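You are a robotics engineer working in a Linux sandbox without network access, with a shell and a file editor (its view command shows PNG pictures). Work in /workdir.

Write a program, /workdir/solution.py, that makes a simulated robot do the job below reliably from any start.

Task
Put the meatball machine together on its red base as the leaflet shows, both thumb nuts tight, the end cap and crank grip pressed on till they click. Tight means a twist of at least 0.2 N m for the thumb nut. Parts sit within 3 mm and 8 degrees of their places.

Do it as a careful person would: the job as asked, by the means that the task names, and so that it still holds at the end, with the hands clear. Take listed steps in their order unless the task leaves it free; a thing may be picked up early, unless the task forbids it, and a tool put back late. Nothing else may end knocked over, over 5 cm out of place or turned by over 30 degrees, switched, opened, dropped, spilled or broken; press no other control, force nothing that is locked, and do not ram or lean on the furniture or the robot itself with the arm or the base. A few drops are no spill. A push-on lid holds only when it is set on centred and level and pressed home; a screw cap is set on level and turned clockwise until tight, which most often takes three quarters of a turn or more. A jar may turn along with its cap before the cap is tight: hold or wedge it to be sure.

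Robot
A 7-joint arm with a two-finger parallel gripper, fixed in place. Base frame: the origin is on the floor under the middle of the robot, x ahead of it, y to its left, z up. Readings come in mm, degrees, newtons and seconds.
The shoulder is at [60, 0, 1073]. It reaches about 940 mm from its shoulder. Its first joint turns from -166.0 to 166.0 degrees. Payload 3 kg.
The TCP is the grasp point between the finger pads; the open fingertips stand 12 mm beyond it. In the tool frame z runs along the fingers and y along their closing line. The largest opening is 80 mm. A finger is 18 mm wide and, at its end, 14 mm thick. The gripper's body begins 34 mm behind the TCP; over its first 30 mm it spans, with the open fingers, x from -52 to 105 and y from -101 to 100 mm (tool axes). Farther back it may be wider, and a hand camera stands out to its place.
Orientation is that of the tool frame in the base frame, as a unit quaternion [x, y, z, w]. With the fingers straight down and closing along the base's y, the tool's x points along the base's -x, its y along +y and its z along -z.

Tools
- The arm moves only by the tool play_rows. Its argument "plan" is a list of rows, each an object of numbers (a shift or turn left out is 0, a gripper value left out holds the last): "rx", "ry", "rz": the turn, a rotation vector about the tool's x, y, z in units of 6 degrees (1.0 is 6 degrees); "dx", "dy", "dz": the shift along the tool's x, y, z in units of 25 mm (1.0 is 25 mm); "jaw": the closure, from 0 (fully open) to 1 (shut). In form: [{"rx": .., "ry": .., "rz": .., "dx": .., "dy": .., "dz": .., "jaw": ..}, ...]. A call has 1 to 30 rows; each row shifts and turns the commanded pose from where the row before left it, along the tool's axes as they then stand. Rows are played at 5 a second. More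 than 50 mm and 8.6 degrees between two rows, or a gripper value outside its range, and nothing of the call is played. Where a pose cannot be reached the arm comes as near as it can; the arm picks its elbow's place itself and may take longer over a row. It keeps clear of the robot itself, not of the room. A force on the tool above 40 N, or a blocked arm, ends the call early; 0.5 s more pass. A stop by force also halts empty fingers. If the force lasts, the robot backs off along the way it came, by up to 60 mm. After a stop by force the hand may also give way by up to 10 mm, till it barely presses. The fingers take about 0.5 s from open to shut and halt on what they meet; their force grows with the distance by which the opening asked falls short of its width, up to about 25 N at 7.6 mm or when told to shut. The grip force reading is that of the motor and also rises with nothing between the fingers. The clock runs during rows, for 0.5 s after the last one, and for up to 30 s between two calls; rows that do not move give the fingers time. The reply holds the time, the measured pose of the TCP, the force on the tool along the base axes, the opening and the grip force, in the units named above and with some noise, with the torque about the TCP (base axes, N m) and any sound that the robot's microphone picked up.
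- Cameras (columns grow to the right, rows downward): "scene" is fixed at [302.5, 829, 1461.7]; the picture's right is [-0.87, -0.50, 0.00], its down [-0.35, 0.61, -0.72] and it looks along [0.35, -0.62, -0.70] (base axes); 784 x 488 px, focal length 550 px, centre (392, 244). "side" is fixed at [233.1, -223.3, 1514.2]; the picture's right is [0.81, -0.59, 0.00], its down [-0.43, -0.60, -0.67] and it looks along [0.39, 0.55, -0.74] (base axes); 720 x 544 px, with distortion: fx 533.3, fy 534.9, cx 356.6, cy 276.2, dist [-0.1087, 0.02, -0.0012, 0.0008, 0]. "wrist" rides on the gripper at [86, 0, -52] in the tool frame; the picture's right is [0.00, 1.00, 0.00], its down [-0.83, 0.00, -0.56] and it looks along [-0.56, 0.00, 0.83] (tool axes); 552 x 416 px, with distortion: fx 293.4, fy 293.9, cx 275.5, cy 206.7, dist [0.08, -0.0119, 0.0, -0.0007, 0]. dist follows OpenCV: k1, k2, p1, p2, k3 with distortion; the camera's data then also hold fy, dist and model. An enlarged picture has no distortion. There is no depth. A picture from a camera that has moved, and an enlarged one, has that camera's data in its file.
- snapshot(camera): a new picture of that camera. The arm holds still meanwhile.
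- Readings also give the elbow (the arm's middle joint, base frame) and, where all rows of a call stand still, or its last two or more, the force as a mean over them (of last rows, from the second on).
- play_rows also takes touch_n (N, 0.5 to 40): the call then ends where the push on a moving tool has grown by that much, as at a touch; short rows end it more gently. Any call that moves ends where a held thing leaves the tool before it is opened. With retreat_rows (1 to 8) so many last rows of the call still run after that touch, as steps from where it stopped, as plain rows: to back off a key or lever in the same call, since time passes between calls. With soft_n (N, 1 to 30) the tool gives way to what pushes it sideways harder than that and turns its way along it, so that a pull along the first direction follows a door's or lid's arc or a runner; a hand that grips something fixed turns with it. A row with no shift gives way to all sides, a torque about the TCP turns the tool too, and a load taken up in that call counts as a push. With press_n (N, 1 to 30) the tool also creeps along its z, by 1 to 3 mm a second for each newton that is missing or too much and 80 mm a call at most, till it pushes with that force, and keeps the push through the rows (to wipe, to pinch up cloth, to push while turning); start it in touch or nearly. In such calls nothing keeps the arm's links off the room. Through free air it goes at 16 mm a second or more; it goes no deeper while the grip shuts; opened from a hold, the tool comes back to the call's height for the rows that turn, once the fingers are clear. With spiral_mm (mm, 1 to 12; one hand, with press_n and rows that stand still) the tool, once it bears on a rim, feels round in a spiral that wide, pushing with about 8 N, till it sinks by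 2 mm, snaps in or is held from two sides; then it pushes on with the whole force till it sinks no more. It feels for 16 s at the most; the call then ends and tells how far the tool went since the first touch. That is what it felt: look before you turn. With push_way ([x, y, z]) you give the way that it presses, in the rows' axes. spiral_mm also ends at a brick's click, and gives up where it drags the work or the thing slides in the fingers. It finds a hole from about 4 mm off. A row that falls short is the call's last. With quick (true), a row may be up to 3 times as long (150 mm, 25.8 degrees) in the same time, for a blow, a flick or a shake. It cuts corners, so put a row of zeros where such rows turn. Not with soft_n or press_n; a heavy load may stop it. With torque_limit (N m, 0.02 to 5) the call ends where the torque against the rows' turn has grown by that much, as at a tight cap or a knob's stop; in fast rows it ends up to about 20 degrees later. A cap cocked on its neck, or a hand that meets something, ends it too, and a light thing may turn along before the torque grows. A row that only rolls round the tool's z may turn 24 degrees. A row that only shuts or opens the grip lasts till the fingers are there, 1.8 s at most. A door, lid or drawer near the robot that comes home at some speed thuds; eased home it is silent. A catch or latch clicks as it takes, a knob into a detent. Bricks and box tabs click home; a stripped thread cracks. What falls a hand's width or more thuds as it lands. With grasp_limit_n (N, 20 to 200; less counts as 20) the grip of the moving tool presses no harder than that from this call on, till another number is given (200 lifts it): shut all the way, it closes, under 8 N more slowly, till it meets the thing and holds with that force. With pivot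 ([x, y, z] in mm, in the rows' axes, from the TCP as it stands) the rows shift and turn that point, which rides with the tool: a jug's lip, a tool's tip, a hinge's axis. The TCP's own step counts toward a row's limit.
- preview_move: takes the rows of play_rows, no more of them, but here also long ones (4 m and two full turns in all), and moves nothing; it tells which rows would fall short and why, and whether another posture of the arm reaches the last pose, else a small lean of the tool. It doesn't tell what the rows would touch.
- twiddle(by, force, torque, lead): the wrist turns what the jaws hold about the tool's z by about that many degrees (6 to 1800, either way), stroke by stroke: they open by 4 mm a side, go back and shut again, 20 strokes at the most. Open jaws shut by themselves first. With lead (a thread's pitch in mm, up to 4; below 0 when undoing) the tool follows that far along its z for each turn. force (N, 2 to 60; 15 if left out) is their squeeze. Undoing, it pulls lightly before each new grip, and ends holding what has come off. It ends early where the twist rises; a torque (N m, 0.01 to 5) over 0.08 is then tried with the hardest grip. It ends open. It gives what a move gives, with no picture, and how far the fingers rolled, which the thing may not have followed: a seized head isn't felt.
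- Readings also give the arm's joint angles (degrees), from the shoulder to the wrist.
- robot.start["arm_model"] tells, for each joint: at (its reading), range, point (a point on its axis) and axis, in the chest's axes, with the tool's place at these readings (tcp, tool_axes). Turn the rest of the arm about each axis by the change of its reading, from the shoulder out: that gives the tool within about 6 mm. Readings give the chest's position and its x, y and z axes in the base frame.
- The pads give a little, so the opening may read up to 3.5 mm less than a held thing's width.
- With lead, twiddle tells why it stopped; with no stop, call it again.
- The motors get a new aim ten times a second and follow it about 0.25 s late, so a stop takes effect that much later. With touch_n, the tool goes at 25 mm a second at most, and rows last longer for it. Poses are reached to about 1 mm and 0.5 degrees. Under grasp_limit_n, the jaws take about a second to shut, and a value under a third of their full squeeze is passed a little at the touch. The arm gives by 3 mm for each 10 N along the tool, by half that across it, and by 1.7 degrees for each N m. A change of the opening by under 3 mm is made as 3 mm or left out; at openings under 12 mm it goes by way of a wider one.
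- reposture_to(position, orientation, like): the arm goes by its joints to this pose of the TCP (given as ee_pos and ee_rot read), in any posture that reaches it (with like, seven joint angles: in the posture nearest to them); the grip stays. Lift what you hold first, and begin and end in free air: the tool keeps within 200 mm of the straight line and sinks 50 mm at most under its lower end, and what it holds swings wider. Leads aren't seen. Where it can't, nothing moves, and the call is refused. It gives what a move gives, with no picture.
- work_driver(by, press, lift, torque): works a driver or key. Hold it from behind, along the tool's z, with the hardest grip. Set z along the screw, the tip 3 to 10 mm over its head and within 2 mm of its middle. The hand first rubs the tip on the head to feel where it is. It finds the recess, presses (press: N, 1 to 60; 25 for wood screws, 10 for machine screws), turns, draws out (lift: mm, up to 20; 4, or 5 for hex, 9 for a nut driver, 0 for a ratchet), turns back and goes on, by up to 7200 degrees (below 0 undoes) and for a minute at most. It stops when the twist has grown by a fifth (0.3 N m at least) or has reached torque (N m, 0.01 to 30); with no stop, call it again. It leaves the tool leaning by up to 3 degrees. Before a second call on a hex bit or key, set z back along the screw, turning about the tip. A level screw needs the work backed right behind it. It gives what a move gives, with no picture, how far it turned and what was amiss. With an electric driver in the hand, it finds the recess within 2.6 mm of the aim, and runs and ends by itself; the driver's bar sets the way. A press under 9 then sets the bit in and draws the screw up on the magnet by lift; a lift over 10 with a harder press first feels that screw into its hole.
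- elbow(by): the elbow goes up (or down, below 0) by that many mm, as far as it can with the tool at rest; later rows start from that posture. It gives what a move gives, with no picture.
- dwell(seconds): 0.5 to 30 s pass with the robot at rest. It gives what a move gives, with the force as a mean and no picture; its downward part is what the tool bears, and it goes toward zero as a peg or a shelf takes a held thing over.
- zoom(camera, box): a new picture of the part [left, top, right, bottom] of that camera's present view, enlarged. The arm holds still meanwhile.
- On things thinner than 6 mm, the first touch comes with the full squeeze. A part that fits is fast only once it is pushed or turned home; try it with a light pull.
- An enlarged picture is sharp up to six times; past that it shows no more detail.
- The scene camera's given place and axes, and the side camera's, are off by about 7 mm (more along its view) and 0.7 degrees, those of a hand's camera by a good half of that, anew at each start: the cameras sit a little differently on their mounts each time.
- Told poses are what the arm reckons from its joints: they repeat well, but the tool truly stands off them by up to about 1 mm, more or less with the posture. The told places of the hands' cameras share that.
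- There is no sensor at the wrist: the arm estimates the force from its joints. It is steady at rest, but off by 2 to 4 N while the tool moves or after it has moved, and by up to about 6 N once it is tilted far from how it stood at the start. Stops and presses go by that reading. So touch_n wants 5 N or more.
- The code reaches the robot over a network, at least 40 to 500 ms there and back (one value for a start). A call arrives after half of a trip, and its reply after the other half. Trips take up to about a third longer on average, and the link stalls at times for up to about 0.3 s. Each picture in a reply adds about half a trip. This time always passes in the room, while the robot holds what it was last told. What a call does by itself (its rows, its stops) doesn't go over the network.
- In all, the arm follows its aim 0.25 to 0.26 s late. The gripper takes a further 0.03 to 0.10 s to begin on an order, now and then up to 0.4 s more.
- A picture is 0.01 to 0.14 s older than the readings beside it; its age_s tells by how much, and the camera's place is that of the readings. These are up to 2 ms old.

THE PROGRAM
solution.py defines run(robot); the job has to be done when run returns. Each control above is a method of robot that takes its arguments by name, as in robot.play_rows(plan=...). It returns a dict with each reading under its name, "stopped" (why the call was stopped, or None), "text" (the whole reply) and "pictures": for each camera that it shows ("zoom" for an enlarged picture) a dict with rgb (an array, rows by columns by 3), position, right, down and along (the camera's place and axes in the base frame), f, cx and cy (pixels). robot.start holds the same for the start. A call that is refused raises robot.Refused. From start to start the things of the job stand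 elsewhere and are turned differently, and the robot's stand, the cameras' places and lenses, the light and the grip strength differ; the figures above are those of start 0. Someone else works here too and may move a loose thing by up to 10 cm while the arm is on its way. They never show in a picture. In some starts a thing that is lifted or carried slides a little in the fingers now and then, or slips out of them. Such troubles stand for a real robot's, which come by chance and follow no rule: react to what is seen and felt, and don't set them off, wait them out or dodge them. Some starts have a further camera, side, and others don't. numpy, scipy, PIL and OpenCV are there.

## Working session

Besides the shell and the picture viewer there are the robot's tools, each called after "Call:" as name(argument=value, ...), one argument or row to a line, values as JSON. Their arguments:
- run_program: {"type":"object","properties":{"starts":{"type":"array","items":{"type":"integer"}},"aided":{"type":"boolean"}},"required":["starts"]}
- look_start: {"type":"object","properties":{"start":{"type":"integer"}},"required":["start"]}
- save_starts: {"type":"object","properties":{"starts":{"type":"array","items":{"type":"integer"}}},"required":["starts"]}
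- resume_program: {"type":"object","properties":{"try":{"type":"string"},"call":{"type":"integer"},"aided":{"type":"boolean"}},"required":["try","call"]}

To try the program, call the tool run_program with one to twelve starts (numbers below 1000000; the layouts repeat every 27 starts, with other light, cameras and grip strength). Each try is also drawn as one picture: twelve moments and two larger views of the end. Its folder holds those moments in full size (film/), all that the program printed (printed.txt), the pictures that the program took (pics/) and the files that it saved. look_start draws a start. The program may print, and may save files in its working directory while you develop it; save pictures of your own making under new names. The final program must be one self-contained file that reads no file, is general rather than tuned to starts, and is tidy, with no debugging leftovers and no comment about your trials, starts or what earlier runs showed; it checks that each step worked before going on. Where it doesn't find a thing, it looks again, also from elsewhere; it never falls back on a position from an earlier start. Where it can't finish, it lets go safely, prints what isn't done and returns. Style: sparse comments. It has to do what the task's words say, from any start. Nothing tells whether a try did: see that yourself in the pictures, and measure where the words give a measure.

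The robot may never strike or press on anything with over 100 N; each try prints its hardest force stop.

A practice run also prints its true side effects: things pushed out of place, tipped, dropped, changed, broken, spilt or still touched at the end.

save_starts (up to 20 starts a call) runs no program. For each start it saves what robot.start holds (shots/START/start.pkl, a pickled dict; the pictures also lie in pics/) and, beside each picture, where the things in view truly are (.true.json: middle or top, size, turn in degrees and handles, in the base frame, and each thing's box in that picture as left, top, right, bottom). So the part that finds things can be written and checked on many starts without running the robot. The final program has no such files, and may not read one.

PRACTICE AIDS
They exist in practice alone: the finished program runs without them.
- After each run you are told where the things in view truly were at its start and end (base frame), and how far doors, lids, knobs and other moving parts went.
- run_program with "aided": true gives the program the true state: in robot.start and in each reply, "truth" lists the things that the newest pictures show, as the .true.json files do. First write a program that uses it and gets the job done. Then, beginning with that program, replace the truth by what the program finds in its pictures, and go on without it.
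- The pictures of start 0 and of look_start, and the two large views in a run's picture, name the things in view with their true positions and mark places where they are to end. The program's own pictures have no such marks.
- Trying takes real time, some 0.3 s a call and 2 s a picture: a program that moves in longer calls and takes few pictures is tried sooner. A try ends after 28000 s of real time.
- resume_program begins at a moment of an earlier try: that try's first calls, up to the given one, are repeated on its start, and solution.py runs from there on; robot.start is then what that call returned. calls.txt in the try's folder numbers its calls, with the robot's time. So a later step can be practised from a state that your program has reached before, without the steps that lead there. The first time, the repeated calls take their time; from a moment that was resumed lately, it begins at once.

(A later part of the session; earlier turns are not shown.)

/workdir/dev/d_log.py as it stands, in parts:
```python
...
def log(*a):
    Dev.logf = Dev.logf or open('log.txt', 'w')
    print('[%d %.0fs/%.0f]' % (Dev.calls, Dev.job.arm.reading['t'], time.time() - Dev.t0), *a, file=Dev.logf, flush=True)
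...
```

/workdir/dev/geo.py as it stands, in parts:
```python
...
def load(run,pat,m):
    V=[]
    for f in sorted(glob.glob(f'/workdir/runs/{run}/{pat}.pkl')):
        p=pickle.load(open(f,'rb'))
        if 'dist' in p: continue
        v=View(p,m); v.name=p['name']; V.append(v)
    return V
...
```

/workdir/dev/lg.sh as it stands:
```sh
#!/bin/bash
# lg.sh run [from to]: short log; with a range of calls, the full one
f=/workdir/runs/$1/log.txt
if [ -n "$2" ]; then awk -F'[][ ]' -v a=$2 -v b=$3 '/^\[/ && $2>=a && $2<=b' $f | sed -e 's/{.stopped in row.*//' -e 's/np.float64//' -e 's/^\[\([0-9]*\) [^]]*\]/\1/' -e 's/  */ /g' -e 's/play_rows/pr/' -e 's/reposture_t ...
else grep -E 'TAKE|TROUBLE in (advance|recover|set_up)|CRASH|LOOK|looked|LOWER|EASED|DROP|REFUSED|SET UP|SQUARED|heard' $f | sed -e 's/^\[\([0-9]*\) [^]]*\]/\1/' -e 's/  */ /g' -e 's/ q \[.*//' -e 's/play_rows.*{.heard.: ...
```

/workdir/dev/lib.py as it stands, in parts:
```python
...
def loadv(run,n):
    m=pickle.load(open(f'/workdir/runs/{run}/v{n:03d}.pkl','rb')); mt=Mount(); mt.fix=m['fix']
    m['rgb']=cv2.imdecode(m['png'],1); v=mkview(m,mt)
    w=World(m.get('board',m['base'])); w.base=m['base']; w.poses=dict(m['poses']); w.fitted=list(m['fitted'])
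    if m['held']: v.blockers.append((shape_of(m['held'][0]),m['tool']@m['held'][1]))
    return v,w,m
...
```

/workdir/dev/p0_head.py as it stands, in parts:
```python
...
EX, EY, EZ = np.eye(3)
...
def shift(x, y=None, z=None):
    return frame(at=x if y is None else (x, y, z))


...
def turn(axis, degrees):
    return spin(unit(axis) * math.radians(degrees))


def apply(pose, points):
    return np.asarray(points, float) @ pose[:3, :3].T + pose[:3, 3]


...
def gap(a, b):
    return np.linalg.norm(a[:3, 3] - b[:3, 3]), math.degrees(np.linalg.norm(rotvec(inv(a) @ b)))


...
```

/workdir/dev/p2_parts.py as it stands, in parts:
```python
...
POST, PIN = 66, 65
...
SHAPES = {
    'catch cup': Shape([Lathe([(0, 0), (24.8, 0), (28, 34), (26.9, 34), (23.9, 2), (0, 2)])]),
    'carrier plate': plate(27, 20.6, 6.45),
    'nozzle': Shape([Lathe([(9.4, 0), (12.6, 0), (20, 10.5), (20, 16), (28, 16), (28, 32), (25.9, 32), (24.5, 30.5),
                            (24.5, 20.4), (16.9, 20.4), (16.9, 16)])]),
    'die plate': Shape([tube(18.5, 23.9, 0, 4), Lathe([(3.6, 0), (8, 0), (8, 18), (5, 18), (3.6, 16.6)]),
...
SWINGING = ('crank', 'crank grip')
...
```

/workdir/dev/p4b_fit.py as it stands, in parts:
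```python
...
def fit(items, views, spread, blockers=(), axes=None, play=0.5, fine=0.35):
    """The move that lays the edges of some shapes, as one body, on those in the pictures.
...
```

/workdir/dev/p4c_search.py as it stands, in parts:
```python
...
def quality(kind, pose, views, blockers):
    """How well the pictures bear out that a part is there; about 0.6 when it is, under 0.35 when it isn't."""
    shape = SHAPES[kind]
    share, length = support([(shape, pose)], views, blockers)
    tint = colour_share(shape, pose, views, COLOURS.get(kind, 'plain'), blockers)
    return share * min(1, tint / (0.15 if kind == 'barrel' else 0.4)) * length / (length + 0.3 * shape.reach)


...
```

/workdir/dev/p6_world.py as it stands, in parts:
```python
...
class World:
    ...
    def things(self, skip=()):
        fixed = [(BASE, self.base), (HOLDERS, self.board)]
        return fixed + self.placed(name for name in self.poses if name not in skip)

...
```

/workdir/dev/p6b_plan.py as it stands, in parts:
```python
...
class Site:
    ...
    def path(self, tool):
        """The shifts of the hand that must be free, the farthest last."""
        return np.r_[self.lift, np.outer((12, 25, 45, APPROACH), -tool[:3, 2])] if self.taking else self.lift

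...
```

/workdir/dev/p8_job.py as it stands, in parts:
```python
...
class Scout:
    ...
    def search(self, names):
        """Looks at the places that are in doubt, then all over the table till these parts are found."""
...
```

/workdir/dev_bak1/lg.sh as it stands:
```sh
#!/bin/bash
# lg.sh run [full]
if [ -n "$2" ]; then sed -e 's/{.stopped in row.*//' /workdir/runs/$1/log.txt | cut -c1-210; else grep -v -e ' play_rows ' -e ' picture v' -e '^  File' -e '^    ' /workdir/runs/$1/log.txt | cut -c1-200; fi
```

```bash
cd /workdir; dev/lg.sh 023_start59 519 560 190 | grep -v 'picture\|sight True'; echo ....; dev/lg.sh 023_start59 604 618 190 | grep -v 'picture\|sight True'
```

```text
519 pr 10 {press_n: 30} (-0.6 2.6 232.6 | -0.3 0.4 yaw -75) F [-6.8 -4.5 29.9] Tz -0.01 w 0.0 {heard: snap}
520 pr 2 {} (-0.4 3.0 232.7 | -0.4 0.5 yaw -75) F [ 1.3 -0.3 10.6] Tz 0.02 w 0.0 
521 pr 7 {touch_n: 15} (0.4 2.0 257.9 | -0.2 0.2 yaw -75) F [ 0.4 -1.1 -2. ] Tz 0.0 w 0.0 
522 crank True (-0.1 0.9 193.8 | 4.6 1.6 yaw 3) err [ 0.5 0.1 -1. ] tilt 3 [(-90.0, 3)]
522 INSPECT end cap up 0.4 q 57 59 58 54 62 (0.0 0.8 203.9 | 0.7 0.4 yaw 105) err [ 0.1 -1.3 -0.5] tilt 0 [([576.0, 261.0, 962.0], -76.0)]
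522 ADVANCE crank grip force 31.0
523 pr 1 {} (0.5 2.4 259.1 | -0.2 0.2 yaw -75) F [ 0.5 -1.8 -1.4] Tz -0.01 w 22.1 
524 rp (65.3 2.6 325.7 | -0.1 -0.1 yaw 1) F [ 0.9 -0.6 -0.6] Tz 0.03 w 22.1 {dq: (0.6), q: array([ 21., 1., -1., 117., 0., 62., -70.])}
525 rp (65.2 3.7 264.9 | -0.1 -0.1 yaw 1) F [-0.1 -2. -0.6] Tz 0.04 w 22.1 {dq: (0.4), q: array([ 21., 4., -0., 122., 0., 54., -70.])}
526 crank True (0.6 0.6 193.8 | 5.1 -1.3 yaw 1) err [-0.3 0.4 -1.6] tilt 3 [(-90.0, 3)]
527 pr 14 {touch_n: 8} (65.3 2.1 225.2 | -0.1 0.0 yaw 0) F [-0.3 -1. 0.7] Tz 0.08 w 22.1 
528 pr 1 {} (65.4 2.0 225.3 | -0.1 0.0 yaw -1) F [ 0.3 -1.3 1. ] Tz 0.06 w 13.0 
529 pr 8 {touch_n: 8} (65.3 -4.0 225.4 | -0.1 0.0 yaw -1) F [ 0.5 -1.9 0.3] Tz -0.01 w 13.0 
530 pr 1 {} (65.2 -3.9 225.4 | -0.1 0.0 yaw -1) F [ 0.3 -2.1 0.2] Tz 0.0 w 22.1 
531 pr 9 {touch_n: 15} (65.3 -3.6 265.8 | -0.1 0.0 yaw -1) F [-0.7 -1. -1.1] Tz -0.12 w 22.1 
532 crank True (0.7 1.0 193.8 | 3.6 -1.5 yaw -1) err [-1.5 0.6 -0.9] tilt 3 [(-91.0, 3)]
532 ADVANCE crank grip grip force 0.0
532 TAKE crank grip final cost 3.8 w 20.0 open 34 tau 40 (236.9 -29.2 9.6 | 28.1 61.6 yaw 61) q [-9. 48. 2. 84. 14. 92. 17.]
533 pr 1 {} (65.2 -3.4 265.9 | -0.1 0.0 yaw -1) F [-0.8 -1.3 -1.2] Tz -0.13 w 33.9 
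534 rp (64.8 -3.5 396.4 | -0.2 0.1 yaw -1) F [ 0. -0.9 -0.6] Tz -0.04 w 33.9 {dq: (0.4), q: array([ 21., -2., 0., 110., 0., 72., -68.])}
535 rp (275.5 42.2 77.2 | -19.9 -39.6 yaw -118) F [ 0.3 0.6 -0.3] Tz 0.16 w 33.9 {dq: (0.1), q: array([-9., 48., 2., 84., 14., 92., 17.])}
536 resting 62 46 62 64 46 62 62 (235.8 -28.7 9.9 | 28.0 61.9 yaw 61) err [-0.9 -0.3 -0.8] tilt 87
537 pr 12 {touch_n: 8} (254.9 6.5 37.4 | -20.5 -40.9 yaw -118) F [ 1.6 -0.6 -0.4] Tz 0.16 w 33.9 
538 resting 62 59 (235.9 -28.7 10.0 | 28.0 61.9 yaw 61) err [-0.7 -0.3 -0.7] tilt 87
539 pr 1 {touch_n: 8} (252.9 3.7 34.3 | -20.5 -40.9 yaw -118) F [ 1.4 -1.4 -0.3] Tz 0.04 w 33.9 
540 pr 9 {touch_n: 8} (245.0 -12.1 18.4 | -20.5 -40.9 yaw -118) F [ 1.2 -0.1 0.2] Tz 0.17 w 33.9 
541 pr 1 {} (245.0 -12.0 18.4 | -20.5 -40.9 yaw -118) F [1.3 0. 0.1] Tz 0.17 w 19.0 
542 pr 11 {touch_n: 15} (244.9 -12.3 67.8 | -20.5 -40.9 yaw -118) F [ 1.1 -0.4 -0.6] Tz -0.07 w 19.0 
542 grasped w 19.0 force 40.2
543 hold q 70 71 moved [-0.5 0.4 -0.4] rot [ 0. -0.4 -0.3] (235.7 -28.9 59.2 | 27.9 62.0 yaw 66) err [-0. 0.6 -0.4] tilt 87
544 rp (73.0 -1.1 476.9 | -39.5 0.2 yaw -1) F [-0.4 0.9 -0.7] Tz -0.06 w 19.0 {dq: (4.2), q: array([ 13., -8., -4., 112., 40., 74., -91.])}
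545 rp (72.6 -0.3 256.7 | -39.7 0.6 yaw -1) F [-1.1 -0.1 0.3] Tz -0.1 w 19.0 {dq: (4.4), q: array([ 14., 3., -3., 129., 53., 52., -113.])}
545 brought, open 34 (72.6 -0.3 256.7 | -39.7 0.6 yaw -1) q [ 14. 3. -3. 129. 53. 52. -113.]
546 hold q 60 69 moved [-1.8 -1.2 1.8] rot [ 0.8 -0.7 0.7] (62.0 0.8 237.2 | 0.8 -0.2 yaw 178) err [-2.3 0.2 -0.5] tilt 0
546 crank True (0.3 0.8 193.5 | 2.3 -0.5 yaw -1) err [-0.5 0.6 -0.1] tilt 3 [(-91.0, 3)]
546 gates (66.7 -0.7 225.0 | -0.0 -0.0 yaw 179)
547 pr 2 {touch_n: 8} (77.4 -1.7 251.7 | -39.1 -0.3 yaw -1) F [-1. 0.3 0.4] Tz -0.09 w 19.0 
548 hold q 72 72 moved [0.1 0.1 0. ] rot [-0. -0.2 -0.1] (67.1 -1.0 231.8 | 0.4 0.1 yaw 179) err [-2.7 0.7 -0.5] tilt 1
548 crank True (0.1 1.3 193.5 | 2.6 -0.7 yaw -1) err [-0.5 0.5 -0.1] tilt 3 [(-91.0, 3)]
548 gates (66.5 -0.5 224.7 | -0.0 -0.0 yaw 179)
549 pr 6 {touch_n: 8} (76.8 -1.0 243.7 | -39.0 -0.3 yaw -0) F [-3.7 0.2 5.8] Tz -0.15 w 19.0 
550 pr 4 {touch_n: 8} (76.7 -0.8 243.8 | -38.9 -0.3 yaw -0) F [-2.6 0.1 1.1] Tz -0.17 w 18.9 stopped in row 3: TOUCH 
550 LOWER short 23.2 (66.5 -0.1 223.9 | 0.1 -0.1 yaw 179)
551 pr 22 {press_n: 8, push_way: [0.6271977639694346, -0.007536191840530615, 0.7788235812327998]} (76.8 -0.6 243.7 | -38.9 -0.4 yaw -0) F [-2.4 1.2 7. ] Tz -0.11 w 18.9 
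551 EASED (66.6 0.0 223.8 | 0.1 0.0 yaw 179)
552 pr 3 {touch_n: 15} (76.2 -1.1 253.1 | -38.7 -0.4 yaw -0) F [-0.7 0.2 -0.8] Tz -0.25 w 18.9 
553 hold q 70 70 moved [-0.2 -0.1 -0.2] rot [ 0.1 -0.1 0. ] (66.0 -0.4 233.5 | 0.1 -0.0 yaw 179) err [-2.7 0.9 -0.7] tilt 1
553 crank True (-0.1 1.2 194.0 | 3.1 -0.5 yaw -1) err [-0.6 0.8 0.3] tilt 3 [(-91.0, 3)]
553 gates (66.7 -0.4 224.7 | 0.0 -0.1 yaw 179)
554 pr 2 {touch_n: 8} (76.1 -1.4 247.6 | -38.9 -0.5 yaw -0) F [-1.3 0.5 0. ] Tz -0.08 w 18.9 
555 pr 1 {} (77.3 -1.0 250.9 | -38.3 -0.3 yaw -0) F [-0.8 0. -0.4] Tz -0.14 w 18.9 
556 hold q 69 69 moved [ 0.4 -0.1 -0. ] rot [ 0.1 -0.1 0. ] (67.4 -0.2 231.0 | -0.2 -0.2 yaw 179) err [-2.4 0.3 -1. ] tilt 1
556 crank True (0.1 1.6 193.4 | 2.5 -0.5 yaw -1) err [-0.3 0.8 0. ] tilt 3 [(-91.0, 3)]
556 gates (66.4 -0.3 224.7 | 0.0 -0.1 yaw 179)
557 pr 6 {touch_n: 8} (76.8 -0.7 243.6 | -38.5 -0.0 yaw -0) F [-2.6 2.3 6.1] Tz -0.06 w 18.9 
558 pr 4 {touch_n: 8} (77.2 -0.5 243.6 | -38.4 0.0 yaw -0) F [-2.1 0.1 1.1] Tz -0.11 w 18.9 stopped in row 2: TOUCH 
558 LOWER short 23.1 (67.4 0.5 223.8 | -0.1 -0.4 yaw 179)
559 pr 22 {press_n: 8, push_way: [0.6212598850719651, -0.00261200079260715, 0.783600237782141]} (76.8 -0.7 243.6 | -38.5 0.2 yaw -0) F [1. 0.1 6.7] Tz -0.14 w 18.9 
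559 EASED (66.9 0.3 223.8 | -0.0 -0.5 yaw 179)
560 pr 3 {touch_n: 15} (75.9 -1.4 252.8 | -38.5 0.0 yaw -0) F [-0.8 0.6 -1.1] Tz -0.22 w 18.9 
560 TROUBLE in advance the crank grip didnt go in
560 RECOVER
....
604 rp (64.6 -1.2 477.5 | -0.3 -0.2 yaw -136) F [ 0.9 -0.9 -1.6] Tz -0.05 w 19.2 {dq: (0.2), q: array([21., -2., 0., 98., 0., 84., 67.])}
605 rp (64.1 -1.2 258.3 | -0.3 -0.0 yaw -136) F [-0.1 0. -0.7] Tz 0.13 w 19.2 {dq: (0.9), q: array([ 20., 4., 1., 123., 0., 53., 67.])}
605 brought, open 35 (64.1 -1.2 258.3 | -0.3 -0.0 yaw -136) q [ 20. 4. 1. 123. 0. 53. 67.]
606 hold q 63 64 moved [-0.3 0.4 0. ] rot [-0. 0. -0.] (64.4 -1.1 238.9 | 0.1 -0.0 yaw 44) err [ 0.2 0. -0.4] tilt 0
606 crank True (-0.3 1.5 193.2 | 4.9 1.1 yaw -1) err [-0.6 0.6 -1.4] tilt 3 [(-91.0, 3)]
606 gates (67.5 1.2 221.4 | 0.0 0.0 yaw 44)
607 pr 3 {touch_n: 8} (67.4 1.1 247.8 | -0.3 -0.2 yaw -136) F [ 0.3 0.3 -0.8] Tz 0.14 w 19.2 
608 hold q 67 67 moved [-0.5 0.6 -0.2] rot [-0.2 0.3 -0. ] (67.6 1.9 228.5 | 0.4 0.2 yaw 44) err [-0.4 0.6 -0.4] tilt 0
608 crank True (-0.3 1.6 193.1 | 5.0 1.2 yaw -1) err [-0.7 0.6 -1.3] tilt 3 [(-91.0, 3)]
608 gates (67.7 1.2 221.3 | 0.0 0.0 yaw 44)
609 pr 6 {touch_n: 8} (66.9 0.8 241.6 | 0.1 -0.1 yaw -137) F [-0.8 -0.9 -0.8] Tz 0.16 w 19.2 stopped in row 6: TOUCH 
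609 LOWER short 25.2 (67.2 1.7 222.4 | -0.0 0.1 yaw 43)
610 pr 19 {press_n: 8, push_way: [-0.00027619720480423016, 0.0044651881443350545, 0.9999899928548984]} (66.9 1.6 219.6 | -0.6 0.1 yaw -137) F [-0.8 -0.3 6.8] Tz 0.09 w 19.2 
610 EASED (67.1 2.5 200.4 | 0.6 -0.1 yaw 43)
611 pr 7 {touch_n: 15} (67.1 0.3 248.4 | -0.1 0.1 yaw -137) F [-0.8 -1.7 -1.6] Tz -0.01 w 19.2 
612 hold q 64 63 moved [-0.2 -0.2 0.3] rot [-0.1 -0.1 0. ] (67.5 1.3 228.9 | 0.3 -0.3 yaw 43) err [ 0.4 -0.2 -0.9] tilt 0
612 crank True (1.0 1.2 193.8 | 5.9 1.0 yaw 1) err [-0.1 -0.1 -1.4] tilt 3 [(-90.0, 3)]
612 gates (69.4 2.7 220.9 | 0.0 -0.1 yaw 43)
613 pr 2 {touch_n: 8} (69.4 0.7 242.8 | 0.5 -0.1 yaw -137) F [ 0.9 -1.1 -0.4] Tz 0.07 w 19.0 
614 pr 1 {} (68.6 2.1 247.2 | 0.5 -0.1 yaw -137) F [ 0.9 -0.7 -1.7] Tz -0.01 w 19.0 
615 hold q 67 67 moved [0. 0.3 0.2] rot [-0. 0.3 -0. ] (69.0 3.1 227.5 | -0.2 0.1 yaw 44) err [-0.2 0.6 -1.5] tilt 0
615 crank True (1.0 1.3 193.8 | 6.0 0.8 yaw 1) err [-0.2 -0.1 -1.6] tilt 3 [(-90.0, 3)]
615 gates (69.4 2.7 220.7 | 0.0 -0.1 yaw 43)
616 pr 6 {touch_n: 8} (68.3 1.7 242.1 | 0.6 -0.2 yaw -137) F [-0.2 -1.6 -1.5] Tz -0.01 w 19.0 stopped in row 6: TOUCH 
616 LOWER short 25.7 (68.7 2.7 222.3 | -0.3 0.2 yaw 43)
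617 pr 19 {press_n: 8, push_way: [0.004695206826262336, 0.011047545473558438, 0.9999279507903897]} (67.8 2.8 219.7 | -0.0 0.4 yaw -137) F [-0.5 -1.2 6.6] Tz 0.05 w 19.0 
617 EASED (67.9 4.1 200.0 | 0.3 -0.5 yaw 43)
618 pr 7 {touch_n: 15} (67.8 2.6 248.3 | 0.5 0.2 yaw -136) F [ 0.2 -1. -1.4] Tz -0.02 w 19.0 
618 TROUBLE in advance the crank grip didnt go in
618 RECOVER
```

```bash
cd /workdir; dev/lg.sh 023_start63 283 363 170 | grep -v 'picture\|sight True' | sed -e 's/stopped in row [0-9]*: the torque.*/TORQUE/' | awk 'NR<50 || NR>72'
```

```text
283 pr 6 {touch_n: 8} (66.0 -0.9 203.2 | -0.2 0.6 yaw -75) F [ 2.5 -0.4 2.6] Tz -0.03 w 24.5 
284 pr 3 {touch_n: 8} (65.8 -0.5 197.2 | -0.2 0.6 yaw -75) F [ 1.2 -0.6 4.2] Tz -0.09 w 24.5 
284 LOWER short -1.6 (65.8 0.8 180.3 | -0.1 -0.2 yaw 105)
285 pr 1 {} (65.7 -1.9 196.1 | -0.2 0.6 yaw -75) F [ 1.1 -0.3 2.3] Tz -0.12 w 39.6 
286 pr 10 {touch_n: 8} (64.6 -2.1 244.3 | -0.2 0.6 yaw -75) F [ 2. 0.6 -1.8] Tz -0.08 w 39.6 
287 INSPECT thumb nut 1 up 5.8 q 23 67 67 (66.1 -0.3 181.5 | -0.4 0.8 yaw 105) err [-0.3 0.6 0.3] tilt 0 [([507.0, 85.0, 757.0], 52.0), ([575.0, 144.0, 939.0], 150.0)]
287 ADVANCE thumb nut 1 grip force 0.0
288 pr 1 {} (64.6 -1.2 243.8 | -0.2 0.6 yaw -75) F [ 2. 0.7 -1.8] Tz -0.08 w 33.6 
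289 rp (66.2 -0.7 298.0 | -0.2 0.2 yaw -75) F [ 0.1 0.8 -0.1] Tz -0.01 w 33.6 {dq: (8.8), q: array([ 7., -1., 9., 123., 0., 58., 0.])}
290 rp (66.1 -0.5 237.2 | -0.2 -0.0 yaw -75) F [0.8 0.7 0.7] Tz -0.06 w 33.6 {dq: (8.8), q: array([ 7., 4., 9., 127., -0., 49., 1.])}
291 INSPECT thumb nut 1 up 5.7 q 20 66 67 (66.1 -0.3 181.4 | -0.5 0.9 yaw 105) err [-0. 1. 0.1] tilt 0 [([507.0, 85.0, 757.0], 52.0), ([575.0, 144.0, 939.0], 150.0)]
292 pr 14 {touch_n: 8} (65.7 -0.5 196.9 | -0.2 0.1 yaw -75) F [1.2 0.9 1.7] Tz -0.09 w 33.6 
293 pr 9 {} (65.4 -0.6 196.8 | 0.1 0.0 yaw 122) F [ 0.7 -0.5 -0.2] Tz 0.05 w 33.6 
294 pr 1 {} (65.3 -0.7 196.7 | 0.2 -0.1 yaw 122) F [0. 1. 0.] Tz 0.02 w 25.2 
295 pr 13 {torque_limit: 0.25} (65.3 -1.2 195.7 | -0.1 0.1 yaw -177) F [-2. 2.4 0.9] Tz -0.02 w 25.2 
296 pr 1 {} (66.6 -0.2 197.1 | 0.0 0.2 yaw -176) F [0.8 1.1 0.6] Tz -0.13 w 34.1 
297 pr 1 {} (65.4 -0.2 195.8 | 0.0 0.2 yaw -176) F [1.1 0.3 0.8] Tz -0.13 w 34.1 
298 pr 13 {} (66.0 -0.5 195.8 | 0.2 0.1 yaw 121) F [ 0.6 0.6 -0.2] Tz -0.17 w 34.1 
299 pr 1 {} (65.7 -0.8 195.9 | 0.2 0.1 yaw 121) F [-0.6 2. 0.6] Tz -0.23 w 25.2 
300 pr 13 {torque_limit: 0.25} (66.1 -0.8 195.7 | 0.1 -0.0 yaw 50) F [ 0.4 -0.7 0.7] Tz -0.1 w 25.2 TORQUE
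301 pr 1 {} (66.1 -0.8 195.7 | 0.1 -0.0 yaw 50) F [ 0.4 -0.6 0.7] Tz -0.13 w 34.1 
302 pr 1 {} (66.1 -0.8 195.7 | 0.1 -0.0 yaw 50) F [ 0.4 -0.6 0.7] Tz -0.14 w 34.1 
303 pr 4 {} (66.2 -0.9 195.9 | 0.1 0.2 yaw 124) F [0.7 0.7 0.1] Tz -0.19 w 34.1 
304 pr 1 {} (65.9 -1.2 196.1 | 0.1 -0.2 yaw 123) F [-0.5 1.5 2.2] Tz -0.2 w 24.7 
305 pr 13 {torque_limit: 0.25} (65.8 -1.2 196.0 | 0.0 -0.2 yaw 87) F [1.1 0.4 1.1] Tz -0.13 w 24.5 TORQUE
306 pr 1 {} (65.9 -1.2 196.0 | 0.0 -0.2 yaw 87) F [ 1. -0.1 0.4] Tz -0.18 w 34.6 
307 pr 1 {} (65.8 -1.2 196.0 | 0.0 -0.2 yaw 87) F [1.1 0. 0.4] Tz -0.16 w 34.6 
308 pr 2 {} (65.6 -1.2 196.1 | 0.1 -0.1 yaw 123) F [1. 0.8 0.8] Tz -0.27 w 34.6 
309 pr 1 {} (65.9 -1.1 196.2 | 0.1 -0.1 yaw 123) F [1.1 1.3 0.8] Tz -0.23 w 24.7 
310 pr 13 {torque_limit: 0.25} (65.8 -1.1 196.0 | -0.1 -0.2 yaw 63) F [ 1.6 -0.7 1.4] Tz -0.04 w 24.7 TORQUE
311 pr 7 {} (65.8 -1.1 195.9 | -0.3 -0.1 yaw 28) F [ 0.1 -1. 0.7] Tz -0.15 w 24.7 
312 pr 1 {} (65.8 -1.1 195.9 | -0.3 -0.1 yaw 28) F [ 0.3 -0.6 0.4] Tz -0.14 w 34.6 
313 pr 9 {touch_n: 15} (65.9 -1.5 237.3 | -0.3 -0.1 yaw 28) F [ 0. -0.3 0.2] Tz -0.1 w 34.6 
314 INSPECT thumb nut 1 up 5.5 q 65 66 69 (66.5 0.1 181.2 | -1.1 -0.7 yaw 105) err [0.7 2.1 1.7] tilt 0 [([507.0, 85.0, 757.0], 52.0), ([575.0, 144.0, 937.0], 11.0)]
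314 TROUBLE in advance the thumb nut isnt down on the bridge bar
314 RECOVER
315 dwell 0 {seconds: 0.5} (65.4 -2.2 237.4 | -0.3 -0.1 yaw 28) F [ 0. -0.3 0.2] Tz -0.1 w 34.6 
315 ADVANCE thumb nut 1 grip force 0.0
316 pr 1 {} (65.4 -2.2 237.3 | -0.3 -0.1 yaw 28) F [ 0. -0.3 0.3] Tz -0.1 w 34.6 
317 rp (66.6 0.3 367.0 | 0.3 0.1 yaw -165) F [ 1.9 0.8 -0.1] Tz -0.1 w 34.6 {dq: (2.0), q: array([ 14., -4., 2., 116., -0., 68., 90.])}
318 rp (66.3 0.1 236.9 | 0.2 0.0 yaw -165) F [ 0.6 -0.2 0.7] Tz -0.13 w 34.6 {dq: (2.3), q: array([ 13., 4., 2., 127., -0., 49., 90.])}
319 INSPECT thumb nut 1 up 5.1 q 56 58 61 (65.5 -0.8 180.8 | 1.0 0.1 yaw 104) err [-0.2 1. 1.2] tilt 0 [([507.0, 85.0, 757.0], 52.0), ([575.0, 144.0, 937.0], 11.0)]
320 pr 1 {} (66.7 -0.5 235.9 | -0.2 0.2 yaw -166) F [1.2 0.1 0.3] Tz -0.02 w 34.6 
321 pr 14 {touch_n: 8} (66.4 -0.6 196.0 | -0.2 0.2 yaw -166) F [ 1.6 -0.9 1.6] Tz -0.25 w 34.6 
322 pr 12 {} (66.1 -0.3 195.6 | 0.0 0.0 yaw 120) F [0.3 0.7 0.2] Tz -0.13 w 34.6 
323 pr 1 {} (65.5 -0.9 195.7 | 0.2 -0.1 yaw 120) F [-1.5 2.9 0.3] Tz -0.12 w 24.7 
324 pr 13 {torque_limit: 0.25} (65.1 -1.7 195.2 | -0.1 -0.1 yaw -177) F [-3.8 2.3 0.7] Tz -0.1 w 24.7 
325 pr 1 {} (65.1 -1.7 195.2 | -0.1 0.0 yaw -177) F [ 1. -0.4 0.4] Tz -0.08 w 34.6 
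326 pr 1 {} (66.3 -0.7 195.0 | -0.3 0.0 yaw -177) F [ 1.4 -0.3 0.1] Tz -0.11 w 34.6 
350 pr 1 {} (66.7 -2.0 191.3 | 0.0 0.2 yaw -17) F [ 0.5 0.6 -0.1] Tz -0.17 w 34.6 
351 pr 1 {} (66.7 -2.0 191.3 | 0.0 0.2 yaw -17) F [ 0.5 0.6 -0.1] Tz -0.16 w 34.6 
352 pr 6 {} (67.7 -2.0 190.8 | -0.0 0.2 yaw 123) F [ 0. 1.5 -0.1] Tz -0.07 w 34.6 
353 pr 1 {} (67.0 -2.1 190.6 | -0.0 0.2 yaw 122) F [-1.7 3.5 -0.1] Tz 0.18 w 25.0 
354 pr 13 {torque_limit: 0.25} (66.7 -1.7 190.5 | -0.2 0.3 yaw 121) F [1.7 1.8 0.4] Tz -0.15 w 25.0 TORQUE
355 pr 1 {} (66.6 -1.7 190.5 | -0.2 0.3 yaw 121) F [0.8 0.5 0.4] Tz -0.11 w 34.1 
356 pr 1 {} (66.7 -1.6 190.5 | -0.2 0.3 yaw 121) F [0.8 0.5 0.4] Tz -0.12 w 34.1 
357 pr 1 {} (66.6 -1.6 190.6 | -0.2 0.3 yaw 123) F [1.4 1.1 0.3] Tz -0.08 w 34.1 
358 pr 1 {} (66.7 -1.6 190.5 | -0.0 0.2 yaw 123) F [1.5 0.9 0.3] Tz -0.03 w 25.0 
359 pr 13 {torque_limit: 0.25} (66.6 -1.7 190.7 | 0.0 0.3 yaw 92) F [1.2 1.5 0.1] Tz 0.07 w 24.7 TORQUE
360 pr 7 {} (66.4 -1.8 190.6 | 0.2 0.2 yaw 57) F [0.5 0.1 0.2] Tz 0.27 w 24.7 
361 pr 1 {} (66.5 -1.7 190.7 | 0.1 0.2 yaw 57) F [1.5 0.7 0.1] Tz -0.06 w 34.8 
362 pr 10 {touch_n: 15} (66.8 -2.1 235.8 | 0.1 0.2 yaw 57) F [ 0.4 0. -0.9] Tz -0.23 w 34.8 
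363 INSPECT thumb nut 1 up -0.2 q 60 21 62 (66.2 -0.1 175.5 | -0.8 -1.1 yaw 104) err [-0.6 1.9 0. ] tilt 0 [([507.0, 85.0, 757.0], 52.0), ([575.0, 143.0, 933.0], 168.0)]
363 ADVANCE thumb nut 2 grip force 0.0
363 TAKE thumb nut 2 final cost 1.2 w 24.6 open 39 tau 0 (123.7 -69.4 -1.2 | -0.0 -0.0 yaw 89) q [ 11. 9. -0. 146. -0. 25. -79.]
```

```bash
cd /workdir; dev/lg.sh 023_start63 598 612 190 | grep -v 'picture\|sight True'; dev/lg.sh 023_start59 664 678 190 | grep -v 'picture\|sight True' | head -14; dev/lg.sh 023_start59 730 778 170 | grep -v 'picture\|sight True\|pr \|rp '
```

```text
598 hold q 62 62 moved [-0. -0.2 -0.1] rot [ 0.1 -0.1 0. ] (66.0 -1.2 231.3 | -0.1 -0.0 yaw -136) err [-0.7 1.2 -0.2] tilt 0
598 crank True (-0.8 0.2 193.2 | 2.4 1.6 yaw -2) err [-1.5 1.7 0.2] tilt 3 [(-90.0, 3)]
598 gates (65.2 -0.8 224.8 | 0.0 0.0 yaw -136)
599 pr 1 {touch_n: 8} (71.0 3.2 250.6 | -42.2 -41.2 yaw 44) F [-0.3 2.1 -1.5] Tz 0.37 w 18.7 
600 hold q 63 63 moved [ 0.1 -0.4 0.3] rot [ 0.2 0.4 -0.2] (65.1 -0.7 231.4 | -0.2 -0.4 yaw -136) err [-1.7 0.9 0.5] tilt 0
600 crank True (-0.7 0.2 193.3 | 2.3 2.1 yaw -2) err [-1.1 2.3 0.3] tilt 3 [(-90.0, 3)]
600 gates (65.3 -0.4 225.0 | 0.0 0.0 yaw -136)
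601 pr 6 {touch_n: 8} (71.2 3.2 242.1 | -42.3 -41.4 yaw 43) F [-1. 2.2 3.7] Tz 0.22 w 18.7 
602 pr 4 {touch_n: 8} (70.9 3.3 226.9 | -42.2 -41.4 yaw 43) F [-1.1 4.5 1. ] Tz 0.31 w 18.7 
603 pr 5 {touch_n: 8} (71.0 3.5 220.3 | -42.4 -41.3 yaw 44) F [-0.1 2.6 1.3] Tz 0.26 w 18.7 stopped in row 5: TOUCH 
603 LOWER short 0.2 (65.0 -0.5 201.2 | 0.2 -0.0 yaw -136)
604 pr 1 {} (71.2 3.4 220.0 | -42.3 -41.3 yaw 43) F [-0.7 2. -0.9] Tz 0.2 w 33.8 
605 pr 8 {touch_n: 8} (71.8 3.1 258.1 | -42.3 -41.3 yaw 43) F [-0.2 1.4 -2. ] Tz 0.13 w 33.8 
606 crank True (-0.4 0.8 193.1 | 3.0 1.1 yaw -2) err [-4. -0.4 0. ] tilt 3 [(-89.0, 3)]
606 INSPECT crank grip up -0.5 q 58 57 46 41 79 (67.2 1.4 200.0 | 3.8 0.3 yaw -136) err [-1.2 0.8 -0.6] tilt 3 [([578.0, 141.0, 972.0], -23.0)]
606 ADVANCE crank grip grip force 0.0
606 TAKE crank grip final cost 0.9 w 20.0 open 34 tau 0 (67.2 1.4 200.0 | 3.8 0.3 yaw -136) q [ 14. -1. -0. 122. 4. 59. -124.]
607 pr 1 {} (74.1 4.9 257.4 | -42.2 -41.4 yaw 43) F [-0.2 1.4 -2. ] Tz 0.11 w 33.8 
608 rp (74.3 1.3 528.3 | -3.7 -0.2 yaw 44) F [0.2 0.3 0.9] Tz 0.01 w 33.8 {dq: (6.0), q: array([ 8., -3., 5., 92., 4., 91., -122.])}
609 rp (74.5 1.4 308.1 | -3.7 -0.3 yaw 44) F [0.7 1.1 1.4] Tz -0.03 w 33.8 {dq: (5.8), q: array([ 8., -1., 6., 122., 5., 59., -124.])}
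610 resting 65 49 56 56 65 49 49 65 (67.5 1.7 199.9 | 3.3 -0.0 yaw -136) err [-1.1 1.1 -0.7] tilt 3
611 pr 12 {touch_n: 8} (71.1 1.8 251.5 | -3.2 0.1 yaw 44) F [0.4 0.7 1.3] Tz -0.09 w 33.8 
612 resting 70 52 71 (67.5 1.7 200.0 | 3.3 -0.1 yaw -136) err [-1.1 1. -0.6] tilt 3
664 hold q 72 71 moved [-0.2 0.8 -0.2] rot [-0.2 0. 0. ] (65.1 1.9 239.8 | 0.3 -0.1 yaw 16) err [ 1. 0.1 -0.8] tilt 1
664 crank True (0.0 0.4 193.5 | 0.5 -0.8 yaw 1) err [-3.6 -0.6 1. ] tilt 3 [(-89.0, 3)]
664 gates (65.2 1.5 227.2 | 0.0 0.0 yaw 16)
665 pr 1 {touch_n: 8} (65.5 1.7 253.4 | 1.1 0.6 yaw -164) F [ 0. -1. -0.4] Tz 0.2 w 18.6 
666 hold q 73 73 moved [ 0.4 -0. 0.3] rot [ 0. -0.2 -0. ] (64.9 1.7 233.9 | -0.0 -0.3 yaw 16) err [ 0.7 0.4 -1.5] tilt 1
666 crank True (-0.3 1.1 193.6 | 0.7 -0.2 yaw 0) err [-4. -0.2 1.1] tilt 3 [(-89.0, 3)]
666 gates (65.0 1.0 227.1 | 0.0 0.0 yaw 16)
667 pr 6 {touch_n: 8} (65.8 0.8 242.2 | 1.0 0.5 yaw -164) F [-0.3 0.2 -0.3] Tz 0.18 w 18.6 
668 pr 4 {touch_n: 8} (65.8 1.2 241.9 | 1.0 0.5 yaw -164) F [ 0.7 -0.3 -0.2] Tz 0.16 w 18.6 stopped in row 3: TOUCH 
668 LOWER short 19.3 (65.2 1.2 222.4 | 0.0 -0.2 yaw 16)
669 pr 22 {press_n: 8, push_way: [0.020411735697731057, -0.002726766221308184, 0.9997879404112553]} (65.6 1.7 242.1 | 1.2 0.7 yaw -164) F [-2.4 -1.4 7.9] Tz -0.08 w 18.6 
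669 EASED (65.0 1.8 222.6 | -0.1 -0.3 yaw 16)
670 pr 4 {touch_n: 15} (65.9 1.1 254.0 | 1.1 0.6 yaw -164) F [-0.6 -0.6 -1.6] Tz -0.1 w 18.6 
671 hold q 69 69 moved [-0.5 0.4 -0.2] rot [0. 0. 0.] (65.6 1.7 234.7 | -0.0 -0.3 yaw 16) err [ 0.2 0.9 -1.5] tilt 1
730 EASED (66.8 3.6 199.7 | 0.3 -0.3 yaw -164)
733 crank True (0.1 0.3 193.4 | 1.1 1.3 yaw 5) err [-2.5 2. 1.5] tilt 3 [(-87.0, 3)]
733 INSPECT crank grip up -1.9 q 50 49 39 29 62 (65.7 3.7 198.6 | 3.0 -0.6 yaw -164) err [-1.4 0.1 -1.7] tilt 3 [([579.0, 192.0, 972.0], -94.0)]
733 ADVANCE crank grip force 0.1
736 crank True (0.1 0.2 193.4 | 1.6 0.2 yaw 5) err [-2.1 1.4 1.5] tilt 3 [(-87.0, 3)]
742 crank True (0.3 0.1 193.4 | 1.6 0.2 yaw 4) err [-2.3 1.1 1.2] tilt 3 [(-87.0, 3)]
742 ADVANCE crank grip force 0.1
746 crank True (-0.3 0.5 194.0 | 4.4 0.7 yaw 3) err [-1.8 1.1 0.3] tilt 3 [(-87.0, 3)]
752 crank True (0.2 0.3 193.4 | 1.5 -0.9 yaw 4) err [-2.3 0.6 1.2] tilt 3 [(-87.0, 3)]
752 ADVANCE crank grip force 0.1
756 crank True (0.2 0.6 193.4 | 1.7 0.9 yaw 3) err [-2.1 1. 1.2] tilt 3 [(-87.0, 3)]
762 crank True (0.1 0.5 193.5 | 1.8 0.7 yaw 2) err [-2.3 1.1 1.2] tilt 3 [(-88.0, 3)]
762 ADVANCE crank grip grip force 0.0
766 crank True (-0.0 0.3 193.5 | 0.7 -2.2 yaw 2) err [-3.8 -1. 1.7] tilt 3 [(-88.0, 3)]
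766 INSPECT crank grip up -3.1 q 57 53 41 40 57 (69.7 3.4 197.4 | 2.4 0.1 yaw -167) err [ 1.2 -0. -3.2] tilt 3 [([578.0, 192.0, 972.0], -98.0)]
773 crank True (0.2 0.5 193.5 | 0.6 -1.8 yaw 1) err [-4.2 -1.8 1.7] tilt 3 [(-88.0, 3)]
773 INSPECT crank grip up -4.5 q 56 54 38 39 58 (70.0 2.8 196.0 | 2.4 0.4 yaw -167) err [ 2. -0. -3.6] tilt 3 [([578.0, 193.0, 971.0], -99.0)]
773 RECOVER
774 dwell 0 {seconds: 0.5} (72.4 2.0 285.7 | 0.0 -0.6 yaw -166) F [-0.3 -0.6 -1.8] Tz -0.1 w 0.0 
```

```bash
cd /workdir; cat > /tmp/a.py <<'E'
import re,glob
for f in sorted(glob.glob('/workdir/runs/0[12]*/log.txt')):
    L=[l for l in open(f) if 'play_rows' in l or 'INSPECT thumb' in l]
    def g(l):
        m=re.search(r'yaw (-?\d+)\).*Tz (\S+) w (\S+)',l); return m and (int(m[1]),float(m[2]),float(m[3]))
    seq=[];last=None
    for i,l in enumerate(L):
        if 'torque_limit' in l:
            a=(g(L[i-1])[0]-g(l)[0])%360
            st='stopped' in l
            seq.append(('%d*'%(a if a<340 else a-360)) if st else '-'); last=i
        elif 'INSPECT' in l and seq:
            o=[g(x) for x in L[last:i]]
            print(f[14:25],' '.join(seq),'|',' '.join('%.2f'%x[1] for x in o if x),'| drop %.2f'%(o[1][1]-o[2][1]) if len(o)>3 else '', re.search(r'up \S+',l)[0]); seq=[]
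E
python /tmp/a.py
```

```text
015_start5/ - - - - - - - 74* - 2* 22* 12* | 0.11 0.13 0.13 -0.01 -0.16 0.34 0.19 0.16 0.21 -0.10 -0.09 | drop 0.00 up -0.1
015_start5/ - - - - - - - 165* - 53* | -0.02 0.02 0.02 -0.03 0.09 0.40 0.35 0.09 0.03 -0.09 -0.08 | drop 0.00 up -0.1
019_start27 - 193* - - - - - 38* 200* 26* | 0.14 0.27 0.13 -0.19 | drop 0.14 up -0.2
019_start27 - - - 133* - - - - 65* 3* 14* | -0.17 0.15 0.21 -0.17 | drop -0.06 up -0.3
020_start29 - - - - 59* - - - 53* 8* 18* | 0.00 0.37 0.06 0.05 | drop 0.31 up -0.2
020_start29 - - 22* - - - - - 127* 21* 2* | 0.15 0.38 0.02 0.11 | drop 0.36 up -0.2
020_start30 204* - - - - - - 106* 18* 81* | -0.08 0.48 -0.10 -0.02 | drop 0.58 up -0.1
020_start30 - - - - - - - 212* 5* 4* | 0.01 0.32 -0.18 -0.18 | drop 0.50 up 0.0
021_start31 - - - - - - - 171* 3* 11* | -0.36 0.06 -0.02 -0.17 | drop 0.08 up 0.1
021_start31 - - - - - - - 194* 4* 40* | -0.08 0.27 -0.02 -0.11 | drop 0.29 up -0.1
021_start33 - - - - - - - 78* 164* 17* | 0.04 0.12 -0.01 -0.06 | drop 0.13 up -0.2
021_start33 - - - 32* - - - - 128* 18* 27* | 0.02 0.22 -0.02 0.03 | drop 0.24 up -0.4
021_start34 38* - - - - - - - 110* 3* 5* | -0.21 0.29 -0.01 -0.13 | drop 0.30 up -0.0
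021_start34 - - - - - - - 187* 13* 19* | 0.02 0.44 0.00 -0.09 | drop 0.44 up 0.0
021_start35 - - - - - 29* - 267* 30* 5* | 0.01 0.17 0.08 -0.02 | drop 0.09 up -0.5
021_start35 - - - - - - - 155* 40* 112* | 0.15 0.22 0.05 -0.09 | drop 0.17 up -0.8
022_start37 - - - - - - 282* 30* 24* | 0.16 0.46 -0.11 -0.14 | drop 0.57 up -0.1
022_start37 - - - 145* - - - - 38* 0* 2* | -0.13 0.19 -0.19 -0.06 | drop 0.38 up -0.3
022_start38 - - - - - - - 159* 3* 29* | 0.05 0.33 -0.06 -0.14 | drop 0.39 up -0.3
022_start38 - - - - - - - 192* 28* 3* | 0.00 0.44 0.03 0.04 | drop 0.41 up -0.1
022_start39 - - - - - - - 80* 42* 3* | 0.03 0.52 0.07 -0.06 | drop 0.45 up -0.2
022_start39 - - - - - - - 145* 46* 27* | 0.01 0.53 0.11 -0.15 | drop 0.42 up -0.3
022_start40 - - 244* - - - - 152* 12* 1* | 0.01 0.14 0.01 0.08 | drop 0.13 up -0.3
022_start40 - - - - - - 97* - 81* 0* 8* | 0.16 0.41 -0.02 0.05 | drop 0.43 up -0.2
023_start54 - - - - - - - 164* 1* 2* | 0.09 0.52 0.09 0.16 | drop 0.43 up -0.7
023_start54 - - - - - - - 136* 6* 3* | 0.08 0.58 0.31 0.18 | drop 0.27 up -0.3
023_start59 - - - - - - 230* 37* 17* | -0.29 0.27 0.02 -0.04 | drop 0.25 up -0.2
023_start59 - - - - - - - 52* 19* 1* | 0.17 0.28 0.11 0.01 | drop 0.17 up -0.2
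023_start63 - 71* 36* 60* | -0.04 -0.15 -0.14 -0.10 | drop -0.01 up 5.5
023_start63 - - - - - 137* 1* 31* | 0.07 0.27 -0.06 -0.23 | drop 0.33 up -0.2
023_start63 131* - - - - - 110* - 171* 6* 17* | -0.25 0.41 0.01 -0.03 | drop 0.40 up -0.4
```

```bash
cd /workdir; ls start0 start0/pics; python -c "
import json;d=json.load(open('start0/pics/000_scene.json'));print(d.keys())"; ls shots/0/pics; python -c "
import json;d=json.load(open('shots/0/pics/000_scene.true.json'));print(d.keys()); print([t for t in d['things']][:3]); print([t['name'] for t in d['things']])"
```

```text
start0:
pics

start0/pics:
000_scene.json
000_scene.png
000_side.json
000_side.png
000_wrist.json
000_wrist.png
dict_keys(['position', 'right', 'down', 'along', 'f', 'cx', 'cy', 'age_s'])
000_scene.json
000_scene.png
000_scene.true.json
000_side.json
000_side.png
000_side.true.json
000_wrist.json
000_wrist.png
000_wrist.true.json
dict_keys(['time_s', 'things'])
[{'name': 'catch cup', 'centre': [552.0, 344.0, 767.0], 'size': [56.0, 56.0, 34.0], 'yaw': 41.0, 'tilt': 0, 'foot_top_z': [750.0, 784.0], 'box': [390, 296, 426, 335]}, {'name': 'carrier plate', 'centre': [618.0, 210.0, 766.0], 'size': [160.0, 54.0, 8.0], 'yaw': -90.0, 'tilt': 0, 'foot_top_z': [762.0, 770.0], 'box': [375, 218, 445, 287]}, {'name': 'nozzle', 'centre': [624.0, 474.0, 766.0], 'size': [56.0, 56.0, 32.0], 'yaw': 174.0, 'tilt': 0, 'foot_top_z': [750.0, 782.0], 'box': [302, 336, 341, 374]}]
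['catch cup', 'carrier plate', 'nozzle', 'die plate', 'barrel', 'feed spindle', 'hopper', 'bridge bar', 'bearing bush', 'crank', 'thumb nut', 'thumb nut', 'end cap', 'crank grip']
```

View /workdir/start0/pics/000_scene.png

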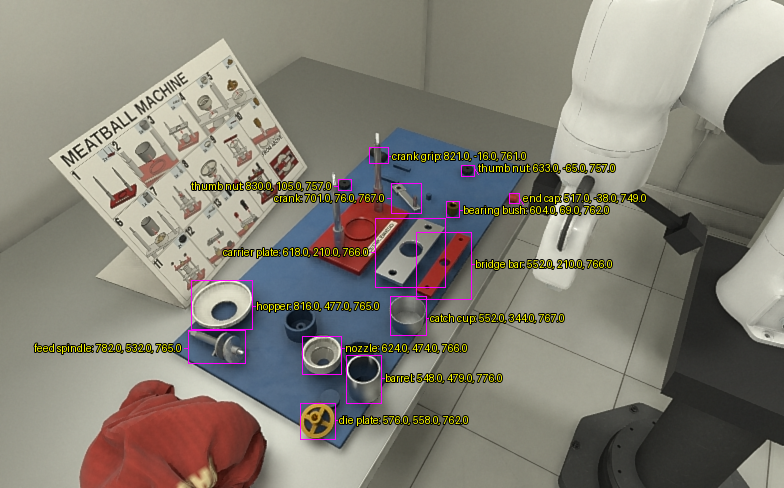

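```bash
cd /workdir; cat > /tmp/a.py <<'E'
import sys; sys.path.insert(0,'/workdir/dev')
exec(open('/workdir/dev/lib.py').read())
import collections
C=collections.Counter()
for f in sorted(glob.glob('/workdir/runs/02*/v1*.pkl')):
    m=pickle.load(open(f,'rb'))
    if 'crank' in m['fitted'] and m['truth'].get('crank'):
        C[(m['fitted'][-1], m['truth']['crank'][0]['tilt'])]+=1
print(sorted(C.items()))
def fit_crank(w,views,sags,spread,x0=0):
    shape,seat=SHAPES['crank'],w.seat('crank')
    riders=[n for n in SWINGING[1:] if n in w.poses and gap(w.poses[n],w.seat(n))[0]<10]
    bl=w.things(('crank',))
    o=[]
    for sag in sags:
        st=seat@shift(x0,0,sag/8)@turn(EY,sag)
        p=fit([(shape,st)],views,spread,bl,st,play=0.1)@st
        o.append((quality('crank',p,views,bl),p))
    return max(o,key=lambda t:t[0])
for run in ('023_start59','023_start63','023_start54'):
  for f in sorted(glob.glob(f'/workdir/runs/{run}/v*.pkl')):
    m=pickle.load(open(f,'rb'))
    if 'end cap' in m['fitted'] and m['held'] and m['held'][0]=='crank grip' and gap(m['tool'],m['base']@shift(65,0,240))[0]<40:
        v,w,m=loadv(run,m['n']); t=m['truth']['crank'][0]
        w.poses['crank']=w.seat('crank')
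        true_pin=np.array(t['centre'])+apply(turn(EZ,t['yaw'])@turn(EY,3),(PIN-31.4,0,17.1))
        tg=min(m['truth']['crank grip'],key=lambda g:0)['centre']; ge=w.base[:3,:3].T@(apply(m['tool']@m['held'][1],(0,0,21))-tg)
        s=f'{run} {m["n"]} grip err {ge.round(1)}'
        for a in (((1,4.5),(2,1.5,4,.8,.8,.4)),((3,),(2,.3,4,1.5,1,.4),1)):
            q,p=fit_crank(w,[v],*a); s+=' | %.2f %s'%(q,(w.base[:3,:3].T@(apply(p,(PIN,0,34.2))-true_pin)).round(1))
        print(s)
E
python /tmp/a.py
```

```text
[(('crank', 3), 27), (('crank', 4), 39), (('crank', 5), 8), (('crank grip', 3), 10), (('crank grip', 4), 2), (('end cap', 1), 9), (('end cap', 2), 6), (('end cap', 3), 145), (('end cap', 4), 10)]
023_start59 106 grip err [-2.3  0.2 -0.5] | 0.66 [-0.7  0.5  0.3] | 0.65 [-0.5  0.5  0.3]
023_start59 107 grip err [-2.7  0.7 -0.5] | 0.59 [ 0.2  0.2 -1. ] | 0.61 [-0.7  0.2  0. ]
023_start59 108 grip err [-2.7  0.9 -0.7] | 0.63 [-0.5  0.7  0.3] | 0.63 [-0.4  0.7  0.4]
023_start59 109 grip err [-2.4  0.3 -1. ] | 0.58 [-0.4  0.7  0.1] | 0.59 [-0.2  0.7  0.2]
023_start59 110 grip err [-1.7  0.3 -0.4] | 0.53 [ 0.2  0.8 -0.6] | 0.58 [ 1.8  0.8 -0.3]
023_start59 120 grip err [ 0.2  0.  -0.4] | 0.58 [-0.2  1.2 -2.5] | 0.53 [-0.8  0.6 -0.4]
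023_start59 121 grip err [-0.4  0.6 -0.4] | 0.47 [-0.3  1.  -2.1] | 0.46 [-1.   1.   0.3]
023_start59 122 grip err [ 0.4 -0.2 -0.9] | 0.54 [ 0.7  1.  -3.2] | 0.50 [-1.  -0.1 -0.1]
023_start59 123 grip err [-0.2  0.6 -1.5] | 0.47 [-0.7  0.3 -0.6] | 0.46 [-1.2 -0.1  0.1]
023_start59 124 grip err [ 0.3  0.8 -0.7] | 0.53 [-1.1  0.4 -1.1] | 0.52 [-1.8 -0.3  0.1]
023_start59 134 grip err [ 1.   0.1 -0.8] | 0.50 [-4.3 -0.3  2.5] | 0.49 [-0.6  1.  -0.1]
023_start59 135 grip err [ 0.7  0.4 -1.5] | 0.63 [-4.5 -0.3  2.4] | 0.61 [-2.4  0.3  0.3]
023_start59 136 grip err [ 0.2  0.9 -1.5] | 0.47 [-4.7 -1.1  2.7] | 0.50 [-1.1  0.   0.4]
023_start59 137 grip err [ 0.1  0.9 -1.4] | 0.64 [-4.8 -1.   2.7] | 0.62 [-2.7 -0.4  0.7]
023_start59 138 grip err [ 0.8  0.7 -1.7] | 0.61 [-3.7 -1.   1.3] | 0.61 [-3.2 -0.8  0.7]
023_start59 148 grip err [-1.3  0.8 -1. ] | 0.47 [-1.7  0.1 -1.3] | 0.53 [-0.1  0.5  0.3]
023_start59 149 grip err [-0.8  0.1 -0.6] | 0.53 [-1.8  0.2 -0.9] | 0.56 [-0.2  0.5  0.6]
023_start63 113 grip err [-1.1  0.4 -0.3] | 0.52 [-2.2  0.6 -0.6] | 0.51 [-3.4 -0.7  0.3]
023_start63 114 grip err [-0.7  0.7  0.4] | 0.54 [-3.1  0.4  0.6] | 0.50 [-2.4  0.4  0.3]
023_start63 115 grip err [-0.7  1.2 -0.2] | 0.54 [-1.5  0.9  0.9] | 0.54 [-0.7  1.4  0.2]
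023_start63 116 grip err [-1.7  0.9  0.5] | 0.59 [-1.2  3.1  0.8] | 0.56 [ 0.3  4.2 -0.2]
023_start63 120 grip err [-0.5  1.3 -0.2] | 0.54 [-1.4  0.8 -1.1] | 0.56 [-0.6  1.8  0.2]
023_start63 121 grip err [-0.8  0.8  0.2] | 0.52 [ 0.3  1.6 -1.8] | 0.51 [-0.4  1.1  0.2]
023_start63 122 grip err [-0.3  0.7 -0.5] | 0.57 [-2.2 -0.3  1.3] | 0.57 [-1.8  0.1  0.7]
023_start54 132 grip err [-2.3 -0.5 -0.5] | 0.62 [-1.9 -1.2 -0.2] | 0.62 [-1.4 -1.1  0.1]
023_start54 133 grip err [-1.8 -0.9  0.3] | 0.65 [-1.5 -1.3  0.4] | 0.64 [-1.2 -1.3  0.5]
```

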